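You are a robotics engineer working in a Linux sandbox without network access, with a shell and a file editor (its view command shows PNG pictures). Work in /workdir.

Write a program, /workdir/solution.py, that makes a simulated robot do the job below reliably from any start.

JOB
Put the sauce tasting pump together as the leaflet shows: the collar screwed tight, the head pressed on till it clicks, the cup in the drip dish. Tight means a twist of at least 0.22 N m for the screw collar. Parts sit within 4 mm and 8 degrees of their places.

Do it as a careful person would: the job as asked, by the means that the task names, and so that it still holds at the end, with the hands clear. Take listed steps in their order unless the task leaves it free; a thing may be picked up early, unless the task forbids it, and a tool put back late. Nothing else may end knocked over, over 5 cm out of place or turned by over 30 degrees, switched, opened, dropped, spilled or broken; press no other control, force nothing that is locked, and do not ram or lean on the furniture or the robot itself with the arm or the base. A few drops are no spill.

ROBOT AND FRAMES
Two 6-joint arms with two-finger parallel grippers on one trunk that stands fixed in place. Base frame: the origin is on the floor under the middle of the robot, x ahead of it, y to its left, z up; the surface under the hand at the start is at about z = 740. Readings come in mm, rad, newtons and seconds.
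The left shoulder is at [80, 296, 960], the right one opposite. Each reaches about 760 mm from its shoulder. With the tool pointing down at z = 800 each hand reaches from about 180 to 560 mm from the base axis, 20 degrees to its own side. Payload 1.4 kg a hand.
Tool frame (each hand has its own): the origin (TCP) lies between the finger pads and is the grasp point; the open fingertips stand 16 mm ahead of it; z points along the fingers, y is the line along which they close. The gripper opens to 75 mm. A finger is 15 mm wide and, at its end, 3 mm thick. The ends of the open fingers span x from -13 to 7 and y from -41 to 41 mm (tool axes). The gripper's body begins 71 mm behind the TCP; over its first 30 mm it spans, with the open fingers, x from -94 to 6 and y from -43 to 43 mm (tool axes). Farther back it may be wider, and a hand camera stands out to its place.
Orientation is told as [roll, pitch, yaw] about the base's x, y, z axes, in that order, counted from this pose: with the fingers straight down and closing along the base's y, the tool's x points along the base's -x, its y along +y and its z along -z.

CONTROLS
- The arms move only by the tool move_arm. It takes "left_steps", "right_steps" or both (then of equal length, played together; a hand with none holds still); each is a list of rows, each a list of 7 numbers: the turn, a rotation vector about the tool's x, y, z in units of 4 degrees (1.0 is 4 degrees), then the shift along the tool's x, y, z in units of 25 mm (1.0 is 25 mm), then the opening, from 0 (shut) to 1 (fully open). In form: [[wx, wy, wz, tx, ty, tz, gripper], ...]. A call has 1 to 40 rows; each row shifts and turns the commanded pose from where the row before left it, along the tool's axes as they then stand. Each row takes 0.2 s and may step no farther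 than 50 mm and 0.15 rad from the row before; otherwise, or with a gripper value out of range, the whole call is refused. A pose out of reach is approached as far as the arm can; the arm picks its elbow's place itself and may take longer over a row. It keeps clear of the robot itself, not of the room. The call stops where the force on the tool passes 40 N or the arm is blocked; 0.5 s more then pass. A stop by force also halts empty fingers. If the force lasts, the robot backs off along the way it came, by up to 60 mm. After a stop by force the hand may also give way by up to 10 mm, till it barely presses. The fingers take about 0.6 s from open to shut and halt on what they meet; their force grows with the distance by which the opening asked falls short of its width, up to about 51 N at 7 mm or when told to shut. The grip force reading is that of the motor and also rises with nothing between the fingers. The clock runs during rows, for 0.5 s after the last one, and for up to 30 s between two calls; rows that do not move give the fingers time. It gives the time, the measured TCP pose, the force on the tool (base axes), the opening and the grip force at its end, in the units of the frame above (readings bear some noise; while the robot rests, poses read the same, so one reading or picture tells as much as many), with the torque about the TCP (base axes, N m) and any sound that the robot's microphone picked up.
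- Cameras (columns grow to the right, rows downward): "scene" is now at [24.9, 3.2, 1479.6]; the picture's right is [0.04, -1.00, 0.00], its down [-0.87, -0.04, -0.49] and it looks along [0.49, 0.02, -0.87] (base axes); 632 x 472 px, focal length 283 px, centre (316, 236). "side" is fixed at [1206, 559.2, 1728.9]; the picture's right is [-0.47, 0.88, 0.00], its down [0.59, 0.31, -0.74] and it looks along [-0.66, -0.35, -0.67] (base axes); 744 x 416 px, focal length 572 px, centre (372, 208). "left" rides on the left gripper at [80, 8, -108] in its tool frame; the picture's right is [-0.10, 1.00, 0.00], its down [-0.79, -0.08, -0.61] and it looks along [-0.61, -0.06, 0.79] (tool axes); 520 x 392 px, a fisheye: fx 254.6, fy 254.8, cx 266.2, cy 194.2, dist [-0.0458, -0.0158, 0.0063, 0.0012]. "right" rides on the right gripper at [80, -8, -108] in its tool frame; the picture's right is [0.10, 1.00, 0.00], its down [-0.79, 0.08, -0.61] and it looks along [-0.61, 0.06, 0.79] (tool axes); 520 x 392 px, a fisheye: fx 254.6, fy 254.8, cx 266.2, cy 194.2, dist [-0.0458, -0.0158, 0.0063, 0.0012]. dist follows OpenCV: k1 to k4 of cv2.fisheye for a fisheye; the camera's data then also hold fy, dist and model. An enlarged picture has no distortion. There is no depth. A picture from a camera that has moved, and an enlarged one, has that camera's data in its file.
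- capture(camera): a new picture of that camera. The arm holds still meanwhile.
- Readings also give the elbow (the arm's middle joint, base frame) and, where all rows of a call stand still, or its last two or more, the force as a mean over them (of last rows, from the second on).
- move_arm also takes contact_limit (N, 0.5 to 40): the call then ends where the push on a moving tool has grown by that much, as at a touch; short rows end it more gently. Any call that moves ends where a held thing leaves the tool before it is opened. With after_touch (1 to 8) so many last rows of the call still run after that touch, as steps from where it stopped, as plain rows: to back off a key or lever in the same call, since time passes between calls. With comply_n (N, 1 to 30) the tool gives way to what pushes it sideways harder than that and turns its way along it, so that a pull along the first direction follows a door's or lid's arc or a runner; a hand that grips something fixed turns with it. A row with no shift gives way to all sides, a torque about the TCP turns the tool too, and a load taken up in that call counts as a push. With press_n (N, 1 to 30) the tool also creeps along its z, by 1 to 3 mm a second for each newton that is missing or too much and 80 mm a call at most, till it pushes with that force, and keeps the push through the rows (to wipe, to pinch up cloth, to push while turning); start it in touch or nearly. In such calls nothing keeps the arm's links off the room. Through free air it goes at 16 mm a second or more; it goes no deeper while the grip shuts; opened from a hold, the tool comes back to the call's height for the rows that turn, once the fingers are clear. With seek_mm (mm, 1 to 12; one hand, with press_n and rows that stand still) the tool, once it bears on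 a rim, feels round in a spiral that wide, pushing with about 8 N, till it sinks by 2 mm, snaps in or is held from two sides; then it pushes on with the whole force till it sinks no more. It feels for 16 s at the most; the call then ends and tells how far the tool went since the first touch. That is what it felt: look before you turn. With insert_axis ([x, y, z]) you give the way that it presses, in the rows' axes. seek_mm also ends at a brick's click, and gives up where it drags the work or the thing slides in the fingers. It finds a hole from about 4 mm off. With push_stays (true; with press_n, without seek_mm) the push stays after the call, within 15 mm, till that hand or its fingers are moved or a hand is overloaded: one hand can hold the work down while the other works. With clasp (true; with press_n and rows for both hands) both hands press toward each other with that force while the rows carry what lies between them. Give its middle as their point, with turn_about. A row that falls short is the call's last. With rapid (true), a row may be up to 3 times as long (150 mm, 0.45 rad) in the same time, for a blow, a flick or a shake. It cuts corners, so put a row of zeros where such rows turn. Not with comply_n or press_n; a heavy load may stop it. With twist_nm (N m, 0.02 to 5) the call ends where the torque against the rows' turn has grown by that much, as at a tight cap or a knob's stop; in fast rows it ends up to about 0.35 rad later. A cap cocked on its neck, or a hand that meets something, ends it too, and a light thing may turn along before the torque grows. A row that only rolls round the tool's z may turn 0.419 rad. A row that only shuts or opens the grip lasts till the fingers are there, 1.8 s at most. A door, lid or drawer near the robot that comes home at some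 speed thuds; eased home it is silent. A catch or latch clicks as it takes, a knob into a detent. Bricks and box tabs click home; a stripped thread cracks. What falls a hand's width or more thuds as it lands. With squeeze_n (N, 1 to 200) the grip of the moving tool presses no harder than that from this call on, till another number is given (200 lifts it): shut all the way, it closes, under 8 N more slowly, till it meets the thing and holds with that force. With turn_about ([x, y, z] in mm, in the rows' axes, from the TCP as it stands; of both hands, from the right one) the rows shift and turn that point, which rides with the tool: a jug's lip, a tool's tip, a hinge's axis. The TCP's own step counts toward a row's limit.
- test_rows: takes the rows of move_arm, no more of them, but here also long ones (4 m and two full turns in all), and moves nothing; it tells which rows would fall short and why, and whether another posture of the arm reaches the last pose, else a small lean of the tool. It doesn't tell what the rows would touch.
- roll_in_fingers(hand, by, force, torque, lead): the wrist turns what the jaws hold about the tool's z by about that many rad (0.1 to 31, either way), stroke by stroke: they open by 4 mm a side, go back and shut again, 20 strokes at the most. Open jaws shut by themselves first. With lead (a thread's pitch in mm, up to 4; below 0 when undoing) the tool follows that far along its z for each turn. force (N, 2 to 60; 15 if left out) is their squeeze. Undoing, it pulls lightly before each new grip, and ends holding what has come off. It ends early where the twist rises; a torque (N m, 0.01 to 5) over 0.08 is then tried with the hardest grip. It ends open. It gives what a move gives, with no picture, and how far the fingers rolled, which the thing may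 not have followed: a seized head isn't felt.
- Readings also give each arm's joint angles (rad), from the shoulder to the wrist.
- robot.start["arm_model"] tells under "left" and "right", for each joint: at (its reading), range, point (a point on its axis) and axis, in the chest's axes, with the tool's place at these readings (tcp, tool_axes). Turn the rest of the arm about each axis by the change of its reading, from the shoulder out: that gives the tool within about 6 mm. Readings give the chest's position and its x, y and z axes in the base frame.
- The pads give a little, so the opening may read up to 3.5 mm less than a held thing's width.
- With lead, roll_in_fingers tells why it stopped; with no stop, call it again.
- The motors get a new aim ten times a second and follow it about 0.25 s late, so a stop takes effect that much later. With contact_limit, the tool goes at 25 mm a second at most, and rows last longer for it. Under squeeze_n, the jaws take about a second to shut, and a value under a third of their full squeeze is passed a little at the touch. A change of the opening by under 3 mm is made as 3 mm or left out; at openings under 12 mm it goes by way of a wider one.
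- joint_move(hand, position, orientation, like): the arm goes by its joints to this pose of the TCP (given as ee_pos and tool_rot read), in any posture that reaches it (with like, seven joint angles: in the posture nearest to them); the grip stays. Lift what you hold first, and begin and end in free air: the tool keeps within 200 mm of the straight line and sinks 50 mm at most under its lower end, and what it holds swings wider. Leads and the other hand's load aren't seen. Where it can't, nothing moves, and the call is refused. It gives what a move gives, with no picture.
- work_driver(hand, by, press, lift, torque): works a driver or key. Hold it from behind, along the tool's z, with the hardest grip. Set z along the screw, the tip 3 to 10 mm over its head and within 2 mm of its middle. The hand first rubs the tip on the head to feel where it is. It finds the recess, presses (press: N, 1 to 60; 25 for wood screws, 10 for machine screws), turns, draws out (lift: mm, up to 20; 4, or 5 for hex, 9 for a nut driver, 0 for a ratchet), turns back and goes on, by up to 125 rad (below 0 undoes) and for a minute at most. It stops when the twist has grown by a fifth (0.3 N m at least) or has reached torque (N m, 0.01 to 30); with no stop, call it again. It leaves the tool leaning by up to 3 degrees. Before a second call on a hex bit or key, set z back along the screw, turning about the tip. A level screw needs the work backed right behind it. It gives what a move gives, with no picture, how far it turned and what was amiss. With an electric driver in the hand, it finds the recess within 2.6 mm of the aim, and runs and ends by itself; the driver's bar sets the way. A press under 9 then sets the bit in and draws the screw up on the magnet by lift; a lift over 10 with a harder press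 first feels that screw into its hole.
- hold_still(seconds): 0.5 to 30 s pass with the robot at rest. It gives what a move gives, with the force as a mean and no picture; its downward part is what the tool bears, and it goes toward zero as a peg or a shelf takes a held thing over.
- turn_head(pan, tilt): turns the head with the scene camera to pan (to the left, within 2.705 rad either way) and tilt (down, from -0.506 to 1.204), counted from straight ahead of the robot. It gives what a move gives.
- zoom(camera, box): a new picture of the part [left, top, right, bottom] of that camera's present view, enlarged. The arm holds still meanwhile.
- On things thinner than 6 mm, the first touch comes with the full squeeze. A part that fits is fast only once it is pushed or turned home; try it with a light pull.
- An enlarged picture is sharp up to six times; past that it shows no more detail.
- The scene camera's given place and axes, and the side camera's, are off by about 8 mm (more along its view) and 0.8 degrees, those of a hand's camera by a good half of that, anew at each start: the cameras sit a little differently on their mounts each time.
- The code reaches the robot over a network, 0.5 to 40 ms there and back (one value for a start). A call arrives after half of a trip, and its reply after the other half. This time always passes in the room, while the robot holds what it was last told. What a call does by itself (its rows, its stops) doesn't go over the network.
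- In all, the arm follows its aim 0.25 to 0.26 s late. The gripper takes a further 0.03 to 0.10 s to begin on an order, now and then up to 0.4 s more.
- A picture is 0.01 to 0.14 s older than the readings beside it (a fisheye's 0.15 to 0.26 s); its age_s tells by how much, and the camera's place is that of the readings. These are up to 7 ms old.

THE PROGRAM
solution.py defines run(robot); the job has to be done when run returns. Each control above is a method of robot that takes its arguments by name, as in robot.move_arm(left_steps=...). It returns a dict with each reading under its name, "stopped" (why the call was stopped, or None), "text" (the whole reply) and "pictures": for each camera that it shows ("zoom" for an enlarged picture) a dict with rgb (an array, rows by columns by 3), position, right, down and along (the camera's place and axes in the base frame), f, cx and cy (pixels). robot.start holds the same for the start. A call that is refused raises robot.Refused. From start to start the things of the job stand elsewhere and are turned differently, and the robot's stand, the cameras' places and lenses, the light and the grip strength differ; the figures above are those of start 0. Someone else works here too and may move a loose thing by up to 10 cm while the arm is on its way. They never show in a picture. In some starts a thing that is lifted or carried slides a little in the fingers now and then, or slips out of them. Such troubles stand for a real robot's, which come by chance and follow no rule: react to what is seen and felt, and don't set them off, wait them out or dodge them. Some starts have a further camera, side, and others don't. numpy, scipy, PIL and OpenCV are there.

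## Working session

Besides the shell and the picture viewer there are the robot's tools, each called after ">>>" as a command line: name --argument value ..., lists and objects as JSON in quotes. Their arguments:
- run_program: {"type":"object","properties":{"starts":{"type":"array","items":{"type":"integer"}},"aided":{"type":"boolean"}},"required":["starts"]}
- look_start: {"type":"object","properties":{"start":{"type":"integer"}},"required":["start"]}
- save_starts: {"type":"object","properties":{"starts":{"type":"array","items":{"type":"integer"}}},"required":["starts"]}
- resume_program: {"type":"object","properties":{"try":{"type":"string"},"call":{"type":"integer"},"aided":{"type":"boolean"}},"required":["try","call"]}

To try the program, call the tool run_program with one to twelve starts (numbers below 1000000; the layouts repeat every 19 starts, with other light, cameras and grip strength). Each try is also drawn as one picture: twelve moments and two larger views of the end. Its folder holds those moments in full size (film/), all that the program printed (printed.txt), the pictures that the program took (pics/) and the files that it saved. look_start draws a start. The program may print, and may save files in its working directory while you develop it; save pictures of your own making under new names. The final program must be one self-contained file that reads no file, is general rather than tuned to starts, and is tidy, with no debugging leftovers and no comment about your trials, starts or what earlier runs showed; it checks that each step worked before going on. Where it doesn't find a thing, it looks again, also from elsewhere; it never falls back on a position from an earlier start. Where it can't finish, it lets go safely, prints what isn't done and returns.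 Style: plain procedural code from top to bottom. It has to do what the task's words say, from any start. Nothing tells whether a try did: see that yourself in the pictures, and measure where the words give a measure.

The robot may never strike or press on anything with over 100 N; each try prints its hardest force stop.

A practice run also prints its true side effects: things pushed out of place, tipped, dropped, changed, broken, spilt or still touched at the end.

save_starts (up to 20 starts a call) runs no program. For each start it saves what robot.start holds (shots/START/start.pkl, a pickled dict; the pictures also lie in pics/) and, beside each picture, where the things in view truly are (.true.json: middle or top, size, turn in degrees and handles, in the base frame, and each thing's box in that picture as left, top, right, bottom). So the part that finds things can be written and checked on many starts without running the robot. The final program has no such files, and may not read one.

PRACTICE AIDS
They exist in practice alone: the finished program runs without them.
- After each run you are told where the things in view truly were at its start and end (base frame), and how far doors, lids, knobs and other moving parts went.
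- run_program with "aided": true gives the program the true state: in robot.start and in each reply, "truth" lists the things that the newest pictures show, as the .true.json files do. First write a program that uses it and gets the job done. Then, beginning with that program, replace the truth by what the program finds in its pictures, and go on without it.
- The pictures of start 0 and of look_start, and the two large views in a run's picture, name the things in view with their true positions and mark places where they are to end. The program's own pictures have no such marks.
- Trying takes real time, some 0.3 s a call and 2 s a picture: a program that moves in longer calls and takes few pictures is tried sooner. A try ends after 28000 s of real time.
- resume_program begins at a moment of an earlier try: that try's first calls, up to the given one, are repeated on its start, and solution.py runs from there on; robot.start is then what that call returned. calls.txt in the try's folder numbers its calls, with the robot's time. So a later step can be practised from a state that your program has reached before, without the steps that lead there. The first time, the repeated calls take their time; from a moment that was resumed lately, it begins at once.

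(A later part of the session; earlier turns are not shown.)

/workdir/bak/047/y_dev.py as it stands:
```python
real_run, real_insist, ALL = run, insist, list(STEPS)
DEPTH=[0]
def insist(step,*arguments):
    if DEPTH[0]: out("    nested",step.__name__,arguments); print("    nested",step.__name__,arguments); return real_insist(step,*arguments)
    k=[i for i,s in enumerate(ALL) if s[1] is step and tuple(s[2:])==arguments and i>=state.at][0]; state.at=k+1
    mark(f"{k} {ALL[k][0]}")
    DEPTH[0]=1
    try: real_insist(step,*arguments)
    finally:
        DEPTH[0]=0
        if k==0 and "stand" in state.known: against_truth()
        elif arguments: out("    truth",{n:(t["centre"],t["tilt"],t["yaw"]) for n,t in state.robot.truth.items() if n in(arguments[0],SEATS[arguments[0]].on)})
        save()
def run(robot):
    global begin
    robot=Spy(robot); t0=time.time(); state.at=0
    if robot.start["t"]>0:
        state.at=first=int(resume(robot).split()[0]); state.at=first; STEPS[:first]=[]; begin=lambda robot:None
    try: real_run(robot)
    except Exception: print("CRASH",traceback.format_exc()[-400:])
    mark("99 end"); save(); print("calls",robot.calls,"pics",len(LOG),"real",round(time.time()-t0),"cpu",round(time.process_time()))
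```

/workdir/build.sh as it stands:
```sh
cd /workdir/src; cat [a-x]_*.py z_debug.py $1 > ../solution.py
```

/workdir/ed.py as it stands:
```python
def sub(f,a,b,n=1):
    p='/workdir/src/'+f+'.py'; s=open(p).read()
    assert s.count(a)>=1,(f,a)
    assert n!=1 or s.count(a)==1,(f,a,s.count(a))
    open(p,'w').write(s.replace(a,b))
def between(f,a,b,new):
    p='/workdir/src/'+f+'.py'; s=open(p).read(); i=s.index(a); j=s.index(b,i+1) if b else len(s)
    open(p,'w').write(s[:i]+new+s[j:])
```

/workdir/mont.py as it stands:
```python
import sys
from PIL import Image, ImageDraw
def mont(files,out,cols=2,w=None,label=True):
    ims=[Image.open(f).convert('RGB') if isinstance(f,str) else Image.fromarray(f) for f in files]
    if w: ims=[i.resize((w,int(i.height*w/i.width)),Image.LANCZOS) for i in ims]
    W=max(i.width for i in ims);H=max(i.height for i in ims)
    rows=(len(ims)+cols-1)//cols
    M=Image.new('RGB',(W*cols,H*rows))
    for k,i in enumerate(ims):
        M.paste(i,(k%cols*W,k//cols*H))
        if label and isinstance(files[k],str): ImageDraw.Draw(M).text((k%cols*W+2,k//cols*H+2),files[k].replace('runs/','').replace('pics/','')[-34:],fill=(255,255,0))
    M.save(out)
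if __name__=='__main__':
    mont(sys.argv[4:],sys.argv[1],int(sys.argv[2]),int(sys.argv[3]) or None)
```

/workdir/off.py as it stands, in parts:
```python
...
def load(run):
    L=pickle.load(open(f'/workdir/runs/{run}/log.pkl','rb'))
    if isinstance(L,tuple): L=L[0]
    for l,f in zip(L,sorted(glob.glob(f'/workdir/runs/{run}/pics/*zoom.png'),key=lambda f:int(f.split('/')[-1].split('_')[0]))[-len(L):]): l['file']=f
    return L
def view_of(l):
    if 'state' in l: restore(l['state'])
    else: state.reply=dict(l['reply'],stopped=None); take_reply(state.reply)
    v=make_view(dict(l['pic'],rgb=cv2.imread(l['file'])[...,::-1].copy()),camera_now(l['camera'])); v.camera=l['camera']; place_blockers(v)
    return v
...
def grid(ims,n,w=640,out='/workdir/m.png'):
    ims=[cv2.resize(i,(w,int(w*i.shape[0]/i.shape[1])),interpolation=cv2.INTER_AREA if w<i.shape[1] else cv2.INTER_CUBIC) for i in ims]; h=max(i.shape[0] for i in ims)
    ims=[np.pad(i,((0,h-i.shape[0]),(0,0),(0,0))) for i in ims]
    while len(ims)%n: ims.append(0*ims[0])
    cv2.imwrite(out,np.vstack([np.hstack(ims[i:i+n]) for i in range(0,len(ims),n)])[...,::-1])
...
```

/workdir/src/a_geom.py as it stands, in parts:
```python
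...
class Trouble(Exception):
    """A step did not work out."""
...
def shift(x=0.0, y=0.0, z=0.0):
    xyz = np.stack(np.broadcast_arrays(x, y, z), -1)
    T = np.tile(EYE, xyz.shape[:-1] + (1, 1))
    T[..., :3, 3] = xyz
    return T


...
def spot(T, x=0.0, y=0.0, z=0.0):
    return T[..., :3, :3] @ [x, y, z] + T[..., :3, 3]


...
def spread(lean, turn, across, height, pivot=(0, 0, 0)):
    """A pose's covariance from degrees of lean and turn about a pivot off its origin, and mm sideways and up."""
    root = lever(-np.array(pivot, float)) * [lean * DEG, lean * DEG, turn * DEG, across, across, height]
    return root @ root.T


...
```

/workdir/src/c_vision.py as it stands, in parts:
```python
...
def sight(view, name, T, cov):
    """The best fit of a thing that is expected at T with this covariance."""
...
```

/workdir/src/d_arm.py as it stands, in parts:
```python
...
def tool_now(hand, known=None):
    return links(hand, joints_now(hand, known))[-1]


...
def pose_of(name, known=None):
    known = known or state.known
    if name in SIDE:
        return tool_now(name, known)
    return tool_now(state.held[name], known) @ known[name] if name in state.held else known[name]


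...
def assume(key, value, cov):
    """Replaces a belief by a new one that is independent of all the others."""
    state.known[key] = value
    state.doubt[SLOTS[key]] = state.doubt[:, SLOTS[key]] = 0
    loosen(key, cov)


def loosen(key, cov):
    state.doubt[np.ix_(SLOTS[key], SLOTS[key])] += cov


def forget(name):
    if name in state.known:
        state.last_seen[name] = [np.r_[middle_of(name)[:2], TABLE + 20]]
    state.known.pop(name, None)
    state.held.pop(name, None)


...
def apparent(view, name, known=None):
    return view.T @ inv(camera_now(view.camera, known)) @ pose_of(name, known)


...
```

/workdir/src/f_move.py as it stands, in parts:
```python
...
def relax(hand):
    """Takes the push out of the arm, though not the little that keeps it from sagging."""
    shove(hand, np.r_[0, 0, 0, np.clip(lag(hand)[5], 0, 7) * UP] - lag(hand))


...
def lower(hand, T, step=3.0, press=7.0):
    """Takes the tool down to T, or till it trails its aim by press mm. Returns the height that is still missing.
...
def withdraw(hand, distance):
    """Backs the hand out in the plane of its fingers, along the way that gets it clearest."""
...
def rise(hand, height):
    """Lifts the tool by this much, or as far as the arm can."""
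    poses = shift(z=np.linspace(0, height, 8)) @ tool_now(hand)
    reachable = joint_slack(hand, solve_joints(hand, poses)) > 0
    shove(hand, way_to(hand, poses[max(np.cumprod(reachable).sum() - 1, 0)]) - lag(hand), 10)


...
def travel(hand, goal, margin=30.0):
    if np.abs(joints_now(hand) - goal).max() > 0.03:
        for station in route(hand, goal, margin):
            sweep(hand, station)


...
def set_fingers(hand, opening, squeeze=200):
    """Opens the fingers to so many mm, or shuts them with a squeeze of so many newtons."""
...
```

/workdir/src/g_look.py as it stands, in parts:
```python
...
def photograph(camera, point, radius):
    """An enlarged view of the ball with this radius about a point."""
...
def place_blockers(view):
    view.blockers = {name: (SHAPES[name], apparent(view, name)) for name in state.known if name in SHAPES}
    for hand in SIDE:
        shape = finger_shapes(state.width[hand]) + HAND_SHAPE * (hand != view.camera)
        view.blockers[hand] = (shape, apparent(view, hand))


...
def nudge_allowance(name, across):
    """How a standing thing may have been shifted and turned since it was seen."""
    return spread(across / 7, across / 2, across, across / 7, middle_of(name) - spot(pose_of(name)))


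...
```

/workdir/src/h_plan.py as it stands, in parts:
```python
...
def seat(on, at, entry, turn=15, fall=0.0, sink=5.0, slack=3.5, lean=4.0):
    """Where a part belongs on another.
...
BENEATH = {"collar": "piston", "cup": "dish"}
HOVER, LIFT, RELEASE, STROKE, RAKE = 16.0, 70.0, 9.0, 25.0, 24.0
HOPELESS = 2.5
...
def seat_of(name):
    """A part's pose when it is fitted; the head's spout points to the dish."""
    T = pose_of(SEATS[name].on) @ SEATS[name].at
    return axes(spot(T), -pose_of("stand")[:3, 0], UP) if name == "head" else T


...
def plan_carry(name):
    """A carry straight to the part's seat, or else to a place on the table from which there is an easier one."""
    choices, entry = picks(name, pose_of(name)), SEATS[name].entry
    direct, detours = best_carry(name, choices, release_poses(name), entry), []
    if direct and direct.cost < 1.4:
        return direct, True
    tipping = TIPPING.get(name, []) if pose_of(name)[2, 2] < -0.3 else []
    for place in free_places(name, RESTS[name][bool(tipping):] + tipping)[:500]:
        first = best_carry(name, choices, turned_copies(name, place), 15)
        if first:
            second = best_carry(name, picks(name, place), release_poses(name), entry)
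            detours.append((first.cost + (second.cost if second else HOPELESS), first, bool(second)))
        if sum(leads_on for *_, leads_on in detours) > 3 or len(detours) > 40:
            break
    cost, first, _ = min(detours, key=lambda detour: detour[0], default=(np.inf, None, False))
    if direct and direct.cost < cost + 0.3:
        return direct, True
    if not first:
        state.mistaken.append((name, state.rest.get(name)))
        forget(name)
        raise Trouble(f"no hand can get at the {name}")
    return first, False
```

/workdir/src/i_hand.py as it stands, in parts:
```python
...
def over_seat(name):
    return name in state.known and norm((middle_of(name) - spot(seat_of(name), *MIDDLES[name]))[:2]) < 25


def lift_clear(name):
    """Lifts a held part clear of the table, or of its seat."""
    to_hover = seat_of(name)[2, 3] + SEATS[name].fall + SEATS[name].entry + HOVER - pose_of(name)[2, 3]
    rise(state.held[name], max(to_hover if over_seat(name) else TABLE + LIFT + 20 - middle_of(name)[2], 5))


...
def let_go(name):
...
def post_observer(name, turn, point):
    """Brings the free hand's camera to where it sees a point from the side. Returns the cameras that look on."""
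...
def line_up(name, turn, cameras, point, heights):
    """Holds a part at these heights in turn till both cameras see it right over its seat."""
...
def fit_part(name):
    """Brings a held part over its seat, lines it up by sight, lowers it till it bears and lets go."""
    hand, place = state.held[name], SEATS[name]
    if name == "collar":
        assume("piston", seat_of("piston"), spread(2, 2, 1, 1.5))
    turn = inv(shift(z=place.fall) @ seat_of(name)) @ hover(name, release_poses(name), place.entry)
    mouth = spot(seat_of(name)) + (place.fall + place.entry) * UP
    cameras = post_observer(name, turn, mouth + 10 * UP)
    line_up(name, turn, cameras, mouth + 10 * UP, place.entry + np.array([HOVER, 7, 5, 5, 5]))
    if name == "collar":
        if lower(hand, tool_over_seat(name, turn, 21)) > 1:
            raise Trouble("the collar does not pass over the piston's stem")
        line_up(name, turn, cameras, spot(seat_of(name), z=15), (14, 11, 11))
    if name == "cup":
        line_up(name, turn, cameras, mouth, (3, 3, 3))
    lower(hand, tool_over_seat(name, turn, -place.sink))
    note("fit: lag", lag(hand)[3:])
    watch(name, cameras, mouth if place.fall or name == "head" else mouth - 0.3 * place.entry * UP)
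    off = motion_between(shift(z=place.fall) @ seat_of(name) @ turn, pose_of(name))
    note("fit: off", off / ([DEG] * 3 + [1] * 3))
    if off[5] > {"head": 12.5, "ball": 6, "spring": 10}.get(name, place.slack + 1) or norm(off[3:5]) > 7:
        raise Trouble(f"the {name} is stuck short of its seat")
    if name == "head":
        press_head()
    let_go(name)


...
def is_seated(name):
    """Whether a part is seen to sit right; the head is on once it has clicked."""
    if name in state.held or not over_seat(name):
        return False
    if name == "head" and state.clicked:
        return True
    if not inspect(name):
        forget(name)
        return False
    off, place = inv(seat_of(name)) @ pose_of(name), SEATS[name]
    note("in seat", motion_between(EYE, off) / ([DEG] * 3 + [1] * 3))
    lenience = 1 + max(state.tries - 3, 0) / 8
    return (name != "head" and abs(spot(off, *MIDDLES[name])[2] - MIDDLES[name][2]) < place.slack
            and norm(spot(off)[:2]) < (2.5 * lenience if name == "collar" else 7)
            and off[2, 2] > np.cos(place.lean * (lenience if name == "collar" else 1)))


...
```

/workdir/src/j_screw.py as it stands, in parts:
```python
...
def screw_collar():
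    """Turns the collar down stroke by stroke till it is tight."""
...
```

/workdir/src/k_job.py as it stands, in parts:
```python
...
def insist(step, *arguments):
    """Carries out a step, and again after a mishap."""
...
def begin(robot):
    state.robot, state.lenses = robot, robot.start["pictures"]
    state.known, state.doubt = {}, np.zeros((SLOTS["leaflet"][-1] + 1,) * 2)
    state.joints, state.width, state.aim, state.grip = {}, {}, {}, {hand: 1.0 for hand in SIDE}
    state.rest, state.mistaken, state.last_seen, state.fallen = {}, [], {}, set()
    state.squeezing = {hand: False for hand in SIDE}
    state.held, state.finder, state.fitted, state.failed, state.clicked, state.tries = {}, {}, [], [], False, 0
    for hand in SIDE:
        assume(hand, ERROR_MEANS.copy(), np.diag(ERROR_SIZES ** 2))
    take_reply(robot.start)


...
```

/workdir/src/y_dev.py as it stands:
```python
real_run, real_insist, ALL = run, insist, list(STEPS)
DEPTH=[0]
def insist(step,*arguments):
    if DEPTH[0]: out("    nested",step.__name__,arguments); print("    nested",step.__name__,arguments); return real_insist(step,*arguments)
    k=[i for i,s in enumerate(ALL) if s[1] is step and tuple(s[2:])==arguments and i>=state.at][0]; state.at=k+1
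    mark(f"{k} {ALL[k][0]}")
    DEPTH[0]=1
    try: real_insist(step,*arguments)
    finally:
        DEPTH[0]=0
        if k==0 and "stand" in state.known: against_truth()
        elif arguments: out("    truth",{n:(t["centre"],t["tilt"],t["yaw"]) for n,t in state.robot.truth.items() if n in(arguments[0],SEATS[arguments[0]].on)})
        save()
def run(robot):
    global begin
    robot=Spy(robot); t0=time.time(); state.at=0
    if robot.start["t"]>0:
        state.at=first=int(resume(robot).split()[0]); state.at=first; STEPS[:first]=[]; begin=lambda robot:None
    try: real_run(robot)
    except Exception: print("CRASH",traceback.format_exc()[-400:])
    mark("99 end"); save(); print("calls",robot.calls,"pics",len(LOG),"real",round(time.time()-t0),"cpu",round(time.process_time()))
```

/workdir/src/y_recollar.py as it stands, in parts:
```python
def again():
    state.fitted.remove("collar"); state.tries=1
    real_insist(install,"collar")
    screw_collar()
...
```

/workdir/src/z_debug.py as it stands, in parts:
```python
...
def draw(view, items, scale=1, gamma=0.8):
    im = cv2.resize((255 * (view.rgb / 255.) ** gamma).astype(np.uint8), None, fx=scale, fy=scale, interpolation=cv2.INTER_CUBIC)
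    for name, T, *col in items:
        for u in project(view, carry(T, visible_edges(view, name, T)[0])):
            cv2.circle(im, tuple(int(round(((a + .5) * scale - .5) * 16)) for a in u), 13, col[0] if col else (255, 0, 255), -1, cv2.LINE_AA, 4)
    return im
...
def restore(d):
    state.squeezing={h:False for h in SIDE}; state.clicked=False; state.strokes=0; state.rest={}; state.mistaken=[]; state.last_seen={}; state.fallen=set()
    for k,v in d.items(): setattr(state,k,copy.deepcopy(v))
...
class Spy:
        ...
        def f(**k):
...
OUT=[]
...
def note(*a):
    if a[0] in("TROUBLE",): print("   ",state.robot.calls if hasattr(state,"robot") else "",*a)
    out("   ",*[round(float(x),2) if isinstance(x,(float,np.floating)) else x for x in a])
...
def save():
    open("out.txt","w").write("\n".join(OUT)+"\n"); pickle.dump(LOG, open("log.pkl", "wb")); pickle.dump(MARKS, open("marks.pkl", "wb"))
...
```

>>> resume_program --try "063_start222" --call 946 --aided true

```text
start 222: the program ran to its end; ended at 979 s after 1 calls; force stops 0; side effects: pump collar is still touched; picture: runs/064_start222/film.png
truly, at the start (base frame, mm): square pump jar middle [208.0, -260.0, 792.0], turned 27.0 degrees; pump barrel middle [196.0, 245.0, 753.0], turned 27.0 degrees; valve ball middle [199.0, 128.0, 746.0], turned 92.0 degrees; pump spring middle [362.0, 253.0, 766.0], turned -39.0 degrees; pump piston middle [228.0, 45.0, 773.0], turned -118.0 degrees; drip dish middle [270.0, -363.0, 748.0], turned -24.0 degrees; tasting cup middle [372.0, -323.0, 758.0], turned -139.0 degrees; screw collar middle [221.0, -125.0, 754.0], turned -6.0 degrees; pump head middle [337.0, 435.0, 756.0], turned -90.0 degrees; pump stand middle [358.0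, 0.0, 760.0], turned -90.0 degrees; drying board middle [331.0, 221.0, 767.0], turned -84.0 degrees; pump leaflet middle [566.0, 226.0, 873.0], turned -89.0 degrees
truly, at the end (base frame, mm): square pump jar middle [393.0, 3.0, 900.0], turned 150.0 degrees; pump barrel middle [394.0, 2.0, 910.0], turned -82.0 degrees; valve ball middle [394.0, 2.0, 913.0], turned -177.0 degrees; pump spring middle [395.0, 1.0, 929.0], turned -47.0 degrees; pump piston middle [395.0, 1.0, 981.0], turned -178.0 degrees; drip dish middle [270.0, -363.0, 748.0], turned -24.0 degrees; tasting cup middle [372.0, -323.0, 758.0], turned -139.0 degrees; screw collar middle [394.0, 1.0, 964.0], turned 143.0 degrees; pump head middle [337.0, 435.0, 756.0], turned -90.0 degrees; pump stand middle [358.0, 0.0, 760.0], turned -90.0 degrees; pump leaflet middle [566.0, 226.0, 873.0], turned -89.0 degrees; drying board middle [331.0, 221.0, 767.0], turned -84.0 degrees; wiring chart middle [781.0, -40.0, 873.0], turned 90.0 degrees
{'name': 'square pump jar', 'centre': [393.0, 3.0, 900.0], 'size': [56.0, 56.0, 105.0], 'yaw': 150.0, 'tilt': 2, 'foot_top_z': [846.0, 953.0]}
{'name': 'pump barrel', 'centre': [394.0, 2.0, 910.0], 'size': [41.0, 41.0, 112.0], 'yaw': -82.0, 'tilt': 2, 'foot_top_z': [853.0, 967.0]}
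{'name': 'pump piston', 'centre': [395.0, 1.0, 981.0], 'size': [20.0, 20.0, 67.0], 'yaw': -178.0, 'tilt': 2, 'foot_top_z': [947.0, 1015.0]}
{'name': 'screw collar', 'centre': [394.0, 1.0, 964.0], 'size': [52.0, 52.0, 29.0], 'yaw': 143.0, 'tilt': 2, 'foot_top_z': [949.0, 980.0]}
{'name': 'pump stand', 'centre': [358.0, 0.0, 760.0], 'size': [150.0, 155.0, 40.0], 'yaw': -90.0, 'tilt': 0, 'foot_top_z': [740.0, 780.0]}
```

```bash
cd /workdir && cat off.py && for s in 201 210 211; do echo "--- $s"; sed -n '/^== 8 /,/^== 9 /p' runs/062_start$s/out.txt | awk '/TROUBLE/{exit} {print}' | tail -32 | cut -c1-120; done
```

```text
import glob,sys,json
for f in sorted(glob.glob('/workdir/src/[a-x]_*.py'))+['/workdir/src/z_debug.py']: exec(compile(open(f).read(),f,'exec'))
sys.path.insert(0,'/workdir')
from mont import mont
def blank():
    state.known={h:ERROR_MEANS.copy() for h in SIDE}; state.held={}; state.doubt=np.zeros((148,148)); state.grip={h:1. for h in SIDE}; state.width={h:75. for h in SIDE}; state.joints={h:PARKED.copy() for h in SIDE}; state.aim={}; state.finder={}; state.fitted=[]; state.failed=[]; state.clicked=False; state.rest={}; state.mistaken=[]; state.last_seen={}; state.fallen=set(); state.tries=0; state.squeezing={h:False for h in SIDE}
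def layout(k):
    blank(); t=json.load(open('/workdir/truth19.json'))[str(k)]
    for n,x in t.items():
        if n in NAMES: state.known[NAMES[n]]=truth_pose(x)
    if 'stand' not in state.known: state.known['stand']=shift(*{1:(391,-50),16:(541,0)}[k],740)
    if 'leaflet' not in state.known: state.known['leaflet']=state.known['stand']@shift(75,230)
def load(run):
    L=pickle.load(open(f'/workdir/runs/{run}/log.pkl','rb'))
    if isinstance(L,tuple): L=L[0]
    for l,f in zip(L,sorted(glob.glob(f'/workdir/runs/{run}/pics/*zoom.png'),key=lambda f:int(f.split('/')[-1].split('_')[0]))[-len(L):]): l['file']=f
    return L
def view_of(l):
    if 'state' in l: restore(l['state'])
    else: state.reply=dict(l['reply'],stopped=None); take_reply(state.reply)
    v=make_view(dict(l['pic'],rgb=cv2.imread(l['file'])[...,::-1].copy()),camera_now(l['camera'])); v.camera=l['camera']; place_blockers(v)
    return v
def truths(L):
    return {NAMES[t['name']]:t for l in L for t in (l['truth'] or []) if t['name'] in NAMES}
def grid(ims,n,w=640,out='/workdir/m.png'):
    ims=[cv2.resize(i,(w,int(w*i.shape[0]/i.shape[1])),interpolation=cv2.INTER_AREA if w<i.shape[1] else cv2.INTER_CUBIC) for i in ims]; h=max(i.shape[0] for i in ims)
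    ims=[np.pad(i,((0,h-i.shape[0]),(0,0),(0,0))) for i in ims]
    while len(ims)%n: ims.append(0*ims[0])
    cv2.imwrite(out,np.vstack([np.hstack(ims[i:i+n]) for i in range(0,len(ims),n)])[...,::-1])
def crop(v,items,p,r,S=3):
    im=draw(v,items,S,0.7); u=project(v,p)*S; h=int(r*v.f/norm(p-spot(v.T))*S)
    im=np.pad(im,((h,h),(h,h),(0,0))); u=np.clip(u.astype(int)+h,h,np.array(im.shape[1::-1])-h)
    return im[u[1]-h:u[1]+h,u[0]-h:u[0]+h].copy()
def old_views(run):
    L=load(run); blank(); p=L[0]['pic']; assume('scene',axes(p['position'],p['right'],p['along']),spread(.6,.6,6,8))
    return L,[view_of(l) for l in L[:11]]
def topmap(c,r=170,S=1.5,extra=()):
    im=np.full((int(2*r*S),int(2*r*S),3),255,np.uint8)
    px=lambda p:np.stack([(c[1]+r-p[...,1])*S,(c[0]+r-p[...,0])*S],-1).astype(np.int32)
    for T,half,corner in obstacles():
        P=carry(T,np.vstack([ring(z,*half[:2],corner,0,0)[::4] for z in(-half[2],half[2])]))
        cv2.polylines(im,[cv2.convexHull(px(P))],True,(int(min(255,(P[:,2].max()-740)*3)),0,0),1)
    for b in extra: cv2.circle(im,tuple(px(b[:3]).tolist()),int(b[3]*S),(0,160,0),1)
    return im
--- 201
      #252 r barrel q0.66 sh0.28 s1 d[-0.1  0.   0. ][0.  0.7 0.2]
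      #252 r jar q0.33 sh0.61 s3 d[-0.   0.1  0.1][0.7 1.6 0.2]
      #252 l piston q0.43 sh0.27 s0 d[-0.  0.  0.][ 0.2  0.1 -0. ]
      #252 l barrel q0.61 sh0.23 s0 d[0. 0. 0.][ 0.1 -0.1 -0. ]
      #252 l jar q0.35 sh0.62 s2 d[-0.2  0.2 -0.1][ 0.8  0.7 -0.2]
      #252 r collar q0.66 sh0.86 s0 d[-0.  -0.1 -0.1][-0.3 -0.3  0.2]
      #252 l collar q0.61 sh0.62 s1 d[ 0.2  0.2 -0. ][ 0.7  0.8 -0.5]
    off [-0.17  0.18  0.11 -0.7  -0.7  -1.33]
      #254 r piston q0.57 sh0.30 s1 d[ 0.1  0.  -0.1][ 0.7 -1.  -0. ]
      #254 r barrel q0.53 sh0.15 s0 d[-0.1 -0.   0. ][-0.1  0.6  0.1]
      #254 r jar q0.36 sh0.59 s7 d[-0.  -0.   0.3][0.3 2.6 0.3]
      #254 l piston q0.15 sh0.31 s0 d[ 0.  -0.1 -0. ][-0.5 -0.2 -0. ]
      #254 l barrel q0.66 sh0.15 s0 d[0.1 0.  0. ][ 0.3 -0.3  0.1]
      #254 l jar q0.34 sh0.59 s4 d[-0.3  0.3  0. ][ 0.8  1.5 -0.6]
      #254 r collar q0.62 sh0.87 s0 d[ 0.1 -0.1 -1.1][-0.5 -0.4  0.3]
      #254 l collar q0.56 sh0.58 s1 d[ 0.1  0.2 -0.1][ 0.8  0.2 -0.1]
    off [-0.25  0.06  0.88  0.18  0.05  0.33]
    fit: lag [-5.23 -5.52 -8.34]
      #256 r piston q0.91 sh0.36 s1 d[0.  0.1 0.1][-0.6  0.9 -0.1]
      #256 r barrel q0.00 sh0.00 s0 d[0. 0. 0.][0. 0. 0.]
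      #256 r jar q0.29 sh0.35 s0 d[-0.   0.  -0.2][0.4 0.2 0. ]
      #256 l piston q0.39 sh0.29 s0 d[-0.   0.1  0. ][ 0.6  0.3 -0. ]
      #256 l barrel q0.00 sh0.00 s0 d[0. 0. 0.][0. 0. 0.]
      #256 l jar q0.34 sh0.42 s2 d[-0.1  0.1  0. ][ 1.2  0.8 -0. ]
      #256 r collar q0.68 sh0.87 s0 d[-0.1 -0.1  0.1][-0.5 -0.4  0.2]
      #256 l collar q0.65 sh0.61 s1 d[ 0.2  0.2 -0.1][ 0.1  0.8 -0.5]
    fit: off [ 0.37 -0.27  0.17  1.3   1.45  2.3 ]
      #257 l jar q0.37 sh0.49 s1 d[-0.1  0.1  0.2][ 0.6  1.3 -0.8]
      #257 l collar q0.68 sh0.94 s2 d[3.  3.1 0.1][-0.3 -0.  -1.8]
      #258 r jar q0.38 sh0.48 s1 d[ 0.1  0.1 -0.2][1.5 0.1 0.1]
      #258 r collar q0.72 sh0.94 s1 d[-0.1  0.3 -0.1][ 0.7 -1.7 -0.4]
    in seat [  1.73   4.74 120.1   -1.31   0.95   1.  ]
--- 210
      #177 r jar q0.50 sh0.36 s2 d[-0.1  0.   0. ][0.1 1.6 0.2]
      #177 l piston q0.58 sh0.31 s3 d[-0.4  0.3 -0.2][0.2 0.6 2.1]
      #177 l barrel q0.43 sh0.10 s1 d[ 0.1 -0.2 -0.1][-0.8 -0.1 -0.3]
      #177 l jar q0.24 sh0.53 s1 d[0.2 0.1 0.3][0.6 0.5 0.3]
      #177 r collar q0.69 sh0.92 s0 d[-0.1  0.   0.3][ 0.  -0.2  0. ]
      #177 l collar q0.59 sh0.62 s1 d[ 0.2  0.1 -0.4][-0.5  0.3 -0.4]
    off [ 0.05 -0.03  0.01 -0.2   2.02  0.13]
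      #179 r piston q0.23 sh0.33 s0 d[-0.  -0.1 -0. ][-0.   0.3  0.1]
      #179 r piston q0.73 sh0.33 s1 d[-0.1 -0.  -0. ][-0.5  2.2  0.1]
      #179 r barrel q0.00 sh0.00 s0 d[0. 0. 0.][0. 0. 0.]
      #179 r jar q0.51 sh0.35 s1 d[-0.1  0.   0.1][-0.1  0.6 -0. ]
      #179 l piston q0.57 sh0.32 s1 d[-0.1 -0.  -0. ][ 0.1 -0.5  0.4]
      #179 l barrel q0.54 sh0.09 s0 d[-0.  -0.1  0. ][-0.3  0.1 -0.1]
      #179 l jar q0.21 sh0.48 s2 d[0.2 0.2 0.2][ 1.1 -0.   0.4]
      #179 r collar q0.68 sh0.90 s0 d[0.  0.1 0.4][-0.   0.   0.3]
      #179 l collar q0.62 sh0.60 s1 d[ 0.1  0.1 -0.3][-0.3  0.3 -0. ]
    off [-0.01 -0.11 -0.12  0.12  1.01 -0.05]
    fit: lag [-1.51 -2.61 -8.55]
      #181 r piston q0.47 sh0.43 s0 d[-0.  -0.1  0. ][ 0.4  0.4 -0.1]
      #181 r barrel q0.00 sh0.00 s0 d[0. 0. 0.][0. 0. 0.]
      #181 r jar q0.39 sh0.32 s0 d[ 0.   0.1 -0.1][-0.1 -0.8 -0.2]
      #181 l piston q0.62 sh0.39 s2 d[0.  0.  0.1][ 0.2  1.3 -0.1]
      #181 l barrel q0.00 sh0.00 s0 d[0. 0. 0.][0. 0. 0.]
      #181 l jar q0.31 sh0.35 s0 d[ 0.1 -0.1 -0. ][-0.5 -0.2 -0.2]
      #181 r collar q0.76 sh0.89 s0 d[-1.1 -0.2  0. ][ 0.1 -0.1 -0.2]
      #181 l collar q0.64 sh0.62 s0 d[ 0.4 -0.  -0.1][-0.2  0.2  0.2]
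    fit: off [-0.47 -0.27 -0.15  0.52  0.63  2.15]
      #182 l jar q0.15 sh0.47 s0 d[-0.1 -0.1 -0. ][ 0.4 -1.3  1.2]
      #182 l collar q0.74 sh0.92 s1 d[-1.5  0.3 -0.1][-0.2 -1.7  0.3]
      #183 r jar q0.26 sh0.50 s5 d[-0.   0.  -0.3][ 1.8 -4.1 -0.6]
      #183 r collar q0.68 sh0.95 s3 d[-2.6 -0.4  0. ][-0.4 -0.9 -1.9]
    in seat [ 2.07  3.59 74.82 -1.99 -0.55  1.45]
--- 211
      #181 r barrel q0.00 sh0.00 s0 d[0. 0. 0.][0. 0. 0.]
      #181 r jar q0.61 sh0.33 s5 d[-0.  -0.1 -0. ][0.6 3.1 1. ]
      #181 l piston q0.55 sh0.29 s3 d[-0.1 -0.4  0.1][-1.1  0.7  1.2]
      #181 l barrel q0.59 sh0.15 s1 d[0.  0.1 0. ][ 1.  -0.   0.1]
      #181 l jar q0.15 sh0.64 s15 d[ 0.2 -0.2  0.2][ 3.2 -0.1  0.4]
      #181 r collar q0.75 sh0.95 s0 d[ 0.2  0.  -0.1][0.  0.1 0.7]
      #181 l collar q0.54 sh0.78 s3 d[-0.1  0.5 -0. ][ 0.   0.9 -0.4]
    off [ 0.16 -0.43 -0.04  0.48  2.8   0.84]
      #183 r piston q0.67 sh0.30 s3 d[-0.2 -0.1  0. ][0.3 2.  0.3]
      #183 r barrel q0.00 sh0.00 s0 d[0. 0. 0.][0. 0. 0.]
      #183 r jar q0.62 sh0.23 s2 d[ 0.1  0.  -0.1][ 0.7 -1.5 -0.3]
      #183 l piston q0.39 sh0.28 s3 d[-0.1 -0.1  0. ][-1.2  0.3  0.3]
      #183 l barrel q0.55 sh0.15 s0 d[-0.  -0.1  0. ][-0.1 -0.1  0.1]
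      #183 l jar q0.23 sh0.63 s14 d[ 0.2 -0.   0.1][ 3.6 -0.5  0.4]
      #183 r collar q0.75 sh0.95 s0 d[ 0.  -0.2  0.2][-0.   0.   0.5]
      #183 l collar q0.55 sh0.77 s5 d[-0.3  0.6  0.4][-0.8  0.9 -1.3]
    off [ 0.29 -0.25 -0.57  0.98  0.54 -0.2 ]
    fit: lag [-0.49 -1.05 -8.01]
      #185 r piston q0.86 sh0.41 s2 d[ 0.1 -0.1 -0.1][1.2 1.  1.1]
      #185 r barrel q0.00 sh0.00 s0 d[0. 0. 0.][0. 0. 0.]
      #185 r jar q0.74 sh0.31 s2 d[-0.1  0.1  0.2][-0.8  1.3  0.4]
      #185 l piston q0.69 sh0.38 s1 d[-0.2 -0.1  0. ][ 0.6 -0.4  0.3]
      #185 l barrel q0.00 sh0.00 s0 d[0. 0. 0.][0. 0. 0.]
      #185 l jar q0.13 sh0.47 s0 d[-0. -0.  0.][ 0.3  0.1 -0. ]
      #185 r collar q0.77 sh0.88 s0 d[-0.2 -0.4  0.5][ 0.1 -0.1  0.2]
      #185 l collar q0.66 sh0.78 s1 d[0.2 0.3 0. ][-0.   0.8 -0. ]
    fit: off [ 0.09 -0.01  0.19  0.19 -1.47 -0.14]
      #186 l jar q0.15 sh0.45 s0 d[-0.  0. -0.][ 0.4 -0.2  0.3]
      #186 l collar q0.79 sh0.94 s1 d[-1.6 -0.4 -0. ][ 1.1 -0.7 -0.5]
      #187 r jar q0.38 sh0.49 s12 d[-0.1  0.  -0.6][ 5.2 -5.  -0.7]
      #187 r collar q0.73 sh0.91 s1 d[-1.  -0.7 -0.1][ 2.1 -1.1  0.3]
    in seat [  -0.72   -2.31 -104.85    2.08   -3.14   -0.55]
```

```bash
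cd /workdir && python - <<'E'
import glob
fs=sorted(int(f.split('/')[-1].split('_')[0]) for f in glob.glob('/workdir/runs/063_start222/pics/*_zoom.png'))
zs=[l.split() for l in open('/workdir/runs/063_start222/calls.txt') if l.strip().endswith('zoom')]
print(len(fs),len(zs)); print([(f,z[0]) for f,z in zip(fs,zs) if 915<f<1000])
E
cat > /tmp/tug.py <<'E'
exec(open('/workdir/off.py').read())
VERBOSE=False
def match(views_l, height):
    out=np.zeros(3); 
    for l in views_l:
        v=view_of(l)
        state.known={**state.known, **{n: shift(z=height)@state.known[n] for n in state.fitted}}
        place_blockers(v)
        for k,n in enumerate(("jar","barrel","piston")):
            if n=="barrel": v.blockers.pop("jar")
            fit=sight(v,n,apparent(v,n),spread(1,1,1.5,1.5,(0,0,100*(n!="piston"))))
            out[k]+=fit.quality
    return out
for run in sys.argv[1:]:
    L=load(run)
    idx=[k for k,l in enumerate(L) if 'collar' in l['state']['held'] and 'piston' in l['state']['fitted'] and any(f[0]=='piston' for f in l.get('fits',[]))]
    hs=[]
    for k in idx:
        restore(L[k]['state']); hs.append(pose_of('collar')[2,3]-seat_of('collar')[2,3])
    neg=[k for k,h in zip(idx,hs) if 11<h<18][:1]; pos=[k for k,h in zip(idx,hs) if h<4][:1]
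    s=run
    if neg: k=neg[0]; s+=f" free {np.round(match(L[k-1:k+1],14)-match(L[k-1:k+1],0),2)}"
    if pos: k=pos[0]; s+=f" caught {np.round(match(L[k-1:k+1],0)-match(L[k-1:k+1],-20),2)}"
    print(s,flush=True)
E
nproc; (ls -d runs/062_start* runs/056_start* | sed 's/runs.//' | xargs -P 4 -n 3 python /tmp/tug.py) 2>&1 | tail -30
```

```text
253 253
[(921, '869'), (923, '871'), (931, '879'), (935, '883'), (942, '890'), (945, '893'), (953, '900'), (956, '903'), (965, '912'), (973, '920'), (991, '938'), (995, '942'), (999, '946')]
2
056_start191
056_start192 free [-0.13 -0.38 -0.69] caught [ 0.01 -0.08  0.59]
056_start197 free [-0.18 -0.61 -0.23] caught [0.2  0.21 0.27]
056_start188 free [-0.23 -0.43 -0.32] caught [0.35 0.29 0.65]
056_start194 free [-0.25 -0.58 -0.54] caught [0.35 0.29 0.67]
056_start193 free [ 0.3  -0.24 -0.64] caught [0.08 0.21 1.01]
062_start200 free [-0.26 -0.6  -0.31] caught [0.27 0.23 0.65]
056_start195 free [-0.22 -0.51 -0.65] caught [0.3  0.23 0.47]
056_start189 free [-0.24 -0.66 -0.21] caught [0.34 0.09 1.13]
056_start196 free [-0.21 -0.58 -0.69] caught [0.37 0.07 0.64]
062_start201 free [-0.11 -0.6  -1.1 ] caught [0.21 0.   0.88]
056_start190 free [-0.3  -0.84 -0.19] caught [0.2  0.2  1.29]
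062_start202 free [-0.18 -0.43 -0.37] caught [0.22 0.23 0.53]
062_start203 free [-0.07 -0.54 -0.01] caught [0.13 0.42 1.18]
062_start205 free [-0.12 -0.66 -0.73] caught [0.35 0.3  0.59]
062_start208 free [-0.29 -0.71 -0.18] caught [0.36 0.23 0.65]
062_start211 free [-0.   -0.42 -1.05] caught [-0.1  -0.02  0.88]
062_start204 free [-0.08 -0.56 -0.37] caught [0.12 0.2  0.48]
062_start209 free [-0.18 -0.51 -0.97] caught [0.19 0.16 0.92]
062_start206 free [-0.3  -0.51 -0.25] caught [0.32 0.16 0.58]
062_start210 free [-0.12 -0.17 -0.5 ] caught [ 0.04 -0.15  0.85]
062_start207 free [-0.31 -0.82 -0.42] caught [0.19 0.33 1.06]
```

```bash
cd /workdir && python - <<'E'
from ed import *
sub('i_hand','''def lift_clear(name):
    """Lifts a held part clear of the table, or of its seat."""
''','''def stack_match(views, height):
    """How well the views bear out that the jar and what is in it are raised by this height."""
    known, total = state.known, 0
    state.known = {**known, **{name: shift(z=height) @ known[name] for name in state.fitted}}
    for view in views:
        place_blockers(view)
        for name, weight, pivot in (("piston", 0.5, 0), ("jar", 1, 100), ("barrel", 1, 100)):
            total += weight * sight(view, name, apparent(view, name), spread(1, 1, 1.5, 1.5, pivot * UP)).quality
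            del view.blockers[name]
    state.known = known
    return total


def tug_collar():
    """Lifts the held collar a little. If the jar comes along, the thread has caught, and both are set down again."""
    hand, start = state.held["collar"], tool_now(state.held["collar"])
    neck = spot(seat_of("collar"), z=10)
    cameras = post_observer("collar", inv(seat_of("collar")) @ pose_of("collar"), neck)
    rise(hand, TUG)
    views, height = [photograph(camera, neck, 70) for camera in cameras], tool_now(hand)[2, 3] - start[2, 3]
    state.caught = stack_match(views, height) > stack_match(views, 0)
    note("tug", height, stack_match(views, height), stack_match(views, 0))
    if state.caught:
        lower(hand, shift(z=-3) @ start)
        let_go("collar")
        for name in state.fitted:
            loosen(name, nudge_allowance(name, 1.5))
        raise Trouble("the collar has caught its thread")
    travel(OTHER[hand], PARKED)


def lift_clear(name):
    """Lifts a held part clear of the table, or of its seat."""
    if name == "collar" and over_seat(name) and pose_of(name)[2, 3] < seat_of(name)[2, 3] + 7:
        tug_collar()
''')
sub('h_plan','HOVER, LIFT, RELEASE, STROKE, RAKE = 16.0, 70.0, 9.0, 25.0, 24.0','HOVER, LIFT, RELEASE, STROKE, RAKE, TUG = 16.0, 70.0, 9.0, 25.0, 24.0, 18.0')
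sub('i_hand','''    """Whether a part is seen to sit right; the head is on once it has clicked."""''','''    """Whether a part is seen to sit right; the head is on once it has clicked, the collar once it has caught."""''')
sub('i_hand','''        forget(name)
        return False
    off, place =''','''        forget(name)
        return False
    if name == "collar" and state.caught:
        return True
    off, place =''')
sub('i_hand','''        line_up(name, turn, cameras, spot(seat_of(name), z=15), (14, 11, 11))''','''        cameras = post_observer(name, turn, spot(seat_of(name), z=15))
        line_up(name, turn, cameras, spot(seat_of(name), z=15), (14, 11, 11))''')
sub('k_job','''    state.held, state.finder, state.fitted, state.failed, state.clicked, state.tries = {}, {}, [], [], False, 0''','''    state.held, state.finder, state.fitted, state.failed, state.tries = {}, {}, [], [], 0
    state.clicked = state.caught = False''')
sub('z_debug','state.clicked=False; state.strokes=0','state.clicked=False; state.caught=False; state.strokes=0')
E
cat > src/y_caught.py <<'E'
real_search=search_from_head
def search_from_head():
    if "jar" not in state.known:
        for n in ("jar","barrel","ball","spring","piston","collar"):
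            assume(n,seat_of(n),spread(1,1,1.5,1)); state.finder[n]="scene"; state.fitted.append(n)
        state.fitted.pop()
    real_search()
real_seated=is_seated
FORCE=[2]
def is_seated(name):
    r=real_seated(name); print("seated",r,[o for o in OUT if "in seat" in o][-1:],{n:state.robot.truth[n] for n in("jar","collar") if n in state.robot.truth})
    if FORCE[0]==2: FORCE[0]=0; return False
    return r
def run(robot):
    robot=Spy(robot); begin(robot)
    try:
        insist(survey); insist(install,"collar"); insist(screw_collar)
    except Exception: print(traceback.format_exc()[-600:])
    print([o for o in OUT if "tug" in o or "thread left" in o]); save()
E
sh build.sh y_caught.py
```

```text
(no output)
```

>>> resume_program --try "063_start222" --call 893 --aided true

```text
start 222: the program ran to its end; ended at 933 s after 4 calls; force stops 0; side effects: none; picture: runs/065_start222/film.png
truly, at the start (base frame, mm): square pump jar middle [208.0, -260.0, 792.0], turned 27.0 degrees; pump barrel middle [196.0, 245.0, 753.0], turned 27.0 degrees; valve ball middle [199.0, 128.0, 746.0], turned 92.0 degrees; pump spring middle [362.0, 253.0, 766.0], turned -39.0 degrees; pump piston middle [228.0, 45.0, 773.0], turned -118.0 degrees; drip dish middle [270.0, -363.0, 748.0], turned -24.0 degrees; tasting cup middle [372.0, -323.0, 758.0], turned -139.0 degrees; screw collar middle [221.0, -125.0, 754.0], turned -6.0 degrees; pump head middle [337.0, 435.0, 756.0], turned -90.0 degrees; pump stand middle [358.0, 0.0, 760.0], turned -90.0 degrees; drying board middle [331.0, 221.0, 767.0], turned -84.0 degrees; pump leaflet middle [566.0, 226.0, 873.0], turned -89.0 degrees
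truly, at the end (base frame, mm): square pump jar middle [391.0, 0.0, 802.0], turned 180.0 degrees; pump barrel middle [394.0, -1.0, 813.0], turned -54.0 degrees; valve ball middle [394.0, -1.0, 815.0], turned -149.0 degrees; pump spring middle [393.0, -1.0, 832.0], turned -20.0 degrees; pump piston middle [394.0, -2.0, 884.0], turned -149.0 degrees; drip dish middle [270.0, -363.0, 748.0], turned -24.0 degrees; tasting cup middle [372.0, -323.0, 758.0], turned -139.0 degrees; screw collar middle [394.0, -2.0, 868.0], turned 171.0 degrees; pump head middle [337.0, 435.0, 756.0], turned -90.0 degrees; drying board middle [331.0, 221.0, 767.0], turned -84.0 degrees; pump leaflet middle [566.0, 226.0, 873.0], turned -89.0 degrees
Traceback (most recent call last):
  File "solution.py", line 2421, in run
    insist(survey); insist(install,"collar"); insist(screw_collar)
    ~~~~~~^^^^^^^^
  File "solution.py", line 2186, in insist
    return step(*arguments)
  File "solution.py", line 1414, in survey
    locate(name, [photograph("scene", np.array(point), radius)])
                  ~~~~~~~~~~^^^^^^^^^^^^^^^^^^^^^^^^^^^^^^^^^^
  File "solution.py", line 988, in photograph
    lens = state.lenses[camera]
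           ~~~~~~~~~~~~^^^^^^^^
KeyError: 'scene'

[]
```

```bash
cd /workdir && python - <<'E'
from ed import *
sub('y_caught','begin(robot)\n','begin(robot); state.lenses=pickle.load(open("/workdir/runs/062_start203/marks.pkl","rb"))[0]["lenses"]\n    for c in ("scene","left","right"):\n        state.lenses[c]=robot.capture(camera=c)["pictures"][c]\n')
E
sh build.sh y_caught.py
```

```text
(no output)
```

>>> resume_program --try "063_start222" --call 893 --aided true

```text
start 222: the program ran to its end; ended at 1383 s after 384 calls; force stops 0; side effects: none; picture: runs/066_start222/film.png
truly, at the start (base frame, mm): square pump jar middle [208.0, -260.0, 792.0], turned 27.0 degrees; pump barrel middle [196.0, 245.0, 753.0], turned 27.0 degrees; valve ball middle [199.0, 128.0, 746.0], turned 92.0 degrees; pump spring middle [362.0, 253.0, 766.0], turned -39.0 degrees; pump piston middle [228.0, 45.0, 773.0], turned -118.0 degrees; drip dish middle [270.0, -363.0, 748.0], turned -24.0 degrees; tasting cup middle [372.0, -323.0, 758.0], turned -139.0 degrees; screw collar middle [221.0, -125.0, 754.0], turned -6.0 degrees; pump head middle [337.0, 435.0, 756.0], turned -90.0 degrees; pump stand middle [358.0, 0.0, 760.0], turned -90.0 degrees; drying board middle [331.0, 221.0, 767.0], turned -84.0 degrees; pump leaflet middle [566.0, 226.0, 873.0], turned -89.0 degrees
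truly, at the end (base frame, mm): square pump jar middle [390.0, 0.0, 802.0], turned 179.0 degrees; pump barrel middle [390.0, 0.0, 813.0], turned -56.0 degrees; pump piston middle [390.0, 0.0, 883.0], turned -154.0 degrees; drip dish middle [270.0, -363.0, 748.0], turned -24.0 degrees; tasting cup middle [372.0, -323.0, 758.0], turned -139.0 degrees; screw collar middle [390.0, 0.0, 858.0], turned -156.0 degrees; pump head middle [337.0, 435.0, 756.0], turned -90.0 degrees; pump stand middle [358.0, 0.0, 760.0], turned -90.0 degrees; pump leaflet middle [566.0, 226.0, 873.0], turned -89.0 degrees; drying board middle [331.0, 221.0, 767.0], turned -84.0 degrees; wiring chart middle [781.0, -40.0, 873.0], turned 90.0 degrees
seated False ['    in seat [-0.02  3.48  0.05  2.85 -1.13  0.62]'] {'jar': {'name': 'square pump jar', 'centre': [391.0, 0.0, 802.0], 'size': [56.0, 56.0, 105.0], 'yaw': 180.0, 'tilt': 0, 'foot_top_z': [750.0, 855.0]}, 'collar': {'name': 'screw collar', 'centre': [394.0, -2.0, 868.0], 'size': [52.0, 52.0, 29.0], 'yaw': 171.0, 'tilt': 3, 'foot_top_z': [852.0, 884.0]}}
seated True ['    in seat [-0.78  0.74 45.09 -0.6  -0.39  0.28]'] {'jar': {'name': 'square pump jar', 'centre': [389.0, 0.0, 802.0], 'size': [56.0, 56.0, 105.0], 'yaw': -180.0, 'tilt': 0, 'foot_top_z': [750.0, 855.0]}, 'collar': {'name': 'screw collar', 'centre': [389.0, 0.0, 867.0], 'size': [52.0, 52.0, 29.0], 'yaw': -143.0, 'tilt': 0, 'foot_top_z': [852.0, 881.0]}}
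['    tug 13.58 1.09 2.04', '    thread left 0.69']
```

```bash
cd /workdir && cat > src/y_tug.py <<'E'
real_seated=is_seated
FORCE=[1]
def one_stroke():
    global turn_stroke
    real=turn_stroke
    class Stop(Exception): pass
    def ts(hand,tools,idle):
        real(hand,tools[:60],idle); relax(hand); set_fingers(hand,75); withdraw(hand,50); raise Stop
    turn_stroke=ts
    with suppress(Stop): screw_collar()
    turn_stroke=real
def is_seated(name):
    r=real_seated(name)
    if name=="collar" and over_seat(name) and name not in state.held:
        print("    seated",r,[o for o in OUT if "in seat" in o][-1:],[o for o in OUT if "tug" in o])
        if FORCE[0] and r:
            FORCE[0]-=1
            if TURN(): print("    turned"); one_stroke(); real_seated(name)
            return False
    return r
TURN=lambda: int(state.robot.start["right_ee_pos"][0]*10)%2
E
python - <<'E'
s=open('/workdir/src/y_caught.py').read()
i=s.index('real_seated'); j=s.index('def run')
open('/workdir/src/y_caught.py','w').write(s[:i]+'TURN=lambda:True\n'+s[j:])
E
sh build.sh "y_tug.py y_caught.py"
```

```text
(no output)
```

>>> resume_program --try "063_start222" --call 893

```text
start 222: the program ran to its end; ended at 1399 s after 381 calls; force stops 0; side effects: none; picture: runs/067_start222/film.png
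truly, at the start (base frame, mm): square pump jar middle [208.0, -260.0, 792.0], turned 27.0 degrees; pump barrel middle [196.0, 245.0, 753.0], turned 27.0 degrees; valve ball middle [199.0, 128.0, 746.0], turned 92.0 degrees; pump spring middle [362.0, 253.0, 766.0], turned -39.0 degrees; pump piston middle [228.0, 45.0, 773.0], turned -118.0 degrees; drip dish middle [270.0, -363.0, 748.0], turned -24.0 degrees; tasting cup middle [372.0, -323.0, 758.0], turned -139.0 degrees; screw collar middle [221.0, -125.0, 754.0], turned -6.0 degrees; pump head middle [337.0, 435.0, 756.0], turned -90.0 degrees; pump stand middle [358.0, 0.0, 760.0], turned -90.0 degrees; drying board middle [331.0, 221.0, 767.0], turned -84.0 degrees; pump leaflet middle [566.0, 226.0, 873.0], turned -89.0 degrees
truly, at the end (base frame, mm): square pump jar middle [390.0, 0.0, 802.0], turned 179.0 degrees; pump barrel middle [390.0, 0.0, 813.0], turned -49.0 degrees; pump piston middle [390.0, 0.0, 883.0], turned -147.0 degrees; drip dish middle [270.0, -363.0, 748.0], turned -24.0 degrees; tasting cup middle [372.0, -323.0, 758.0], turned -139.0 degrees; screw collar middle [390.0, 0.0, 858.0], turned 159.0 degrees; pump head middle [337.0, 435.0, 756.0], turned -90.0 degrees; pump stand middle [358.0, 0.0, 760.0], turned -90.0 degrees; drying board middle [331.0, 221.0, 767.0], turned -84.0 degrees; pump leaflet middle [566.0, 226.0, 873.0], turned -89.0 degrees; wiring chart middle [781.0, -40.0, 873.0], turned 90.0 degrees
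    seated False ['    in seat [ 0.46  2.76 -0.12  2.88 -1.03  0.74]'] []
    138 TROUBLE the collar has caught its thread
    seated True ['    in seat [ 0.46  2.76 -0.12  2.88 -1.03  0.74]'] ['    tug 10.88 1.8 1.43']
    turned
    236 TROUBLE the collar has caught its thread
    seated True ['    in seat [ 0.46  2.76 -0.12  2.88 -1.03  0.74]'] ['    tug 10.88 1.8 1.43', '    tug 11.83 2.36 1.43']
['    tug 10.88 1.8 1.43', '    tug 11.83 2.36 1.43', '    thread left 1.18']
```

```bash
cd /workdir && python - <<'E'
from ed import *
sub('h_plan','25.0, 24.0, 18.0','25.0, 24.0, 22.0')
E
grep -n "tug" -B3 runs/067_start222/out.txt | cut -c1-120 | head -12; python - <<'E'
exec(open('/workdir/off.py').read())
L=load('067_start222')
idx=[k for k,l in enumerate(L) if 'collar' in l['state']['held']]
print(idx); grid([draw(view_of(L[k]),[],1,0.7) for k in idx],4,400)
E
echo 'del STEPS[10:]; del STEPS[4]; del STEPS[2]' > src/y_stop.py; sh build.sh "y_stop.py y_tug.py y_dev.py"
```

```text
38-      #37 l collar q0.58 sh0.91 s1 d[ 0.1  0.2 -0.1][-0.7 -0.8  0. ]
39-    width 50.7 force 26.1
40-    grasp off [ 0.28 -0.26  0.19 -1.17 -1.7  -2.83]
41:    tug 10.88 1.8 1.43
--
59-      #49 l collar q0.54 sh0.94 s0 d[ 0. -0. -0.][-0.5 -0.6  0.1]
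60-    width 50.2 force 28.8
61-    grasp off [-0.28 -0.23  0.03 -0.4  -0.43 -0.07]
62:    tug 11.83 2.36 1.43
[38, 39, 50, 51]
```

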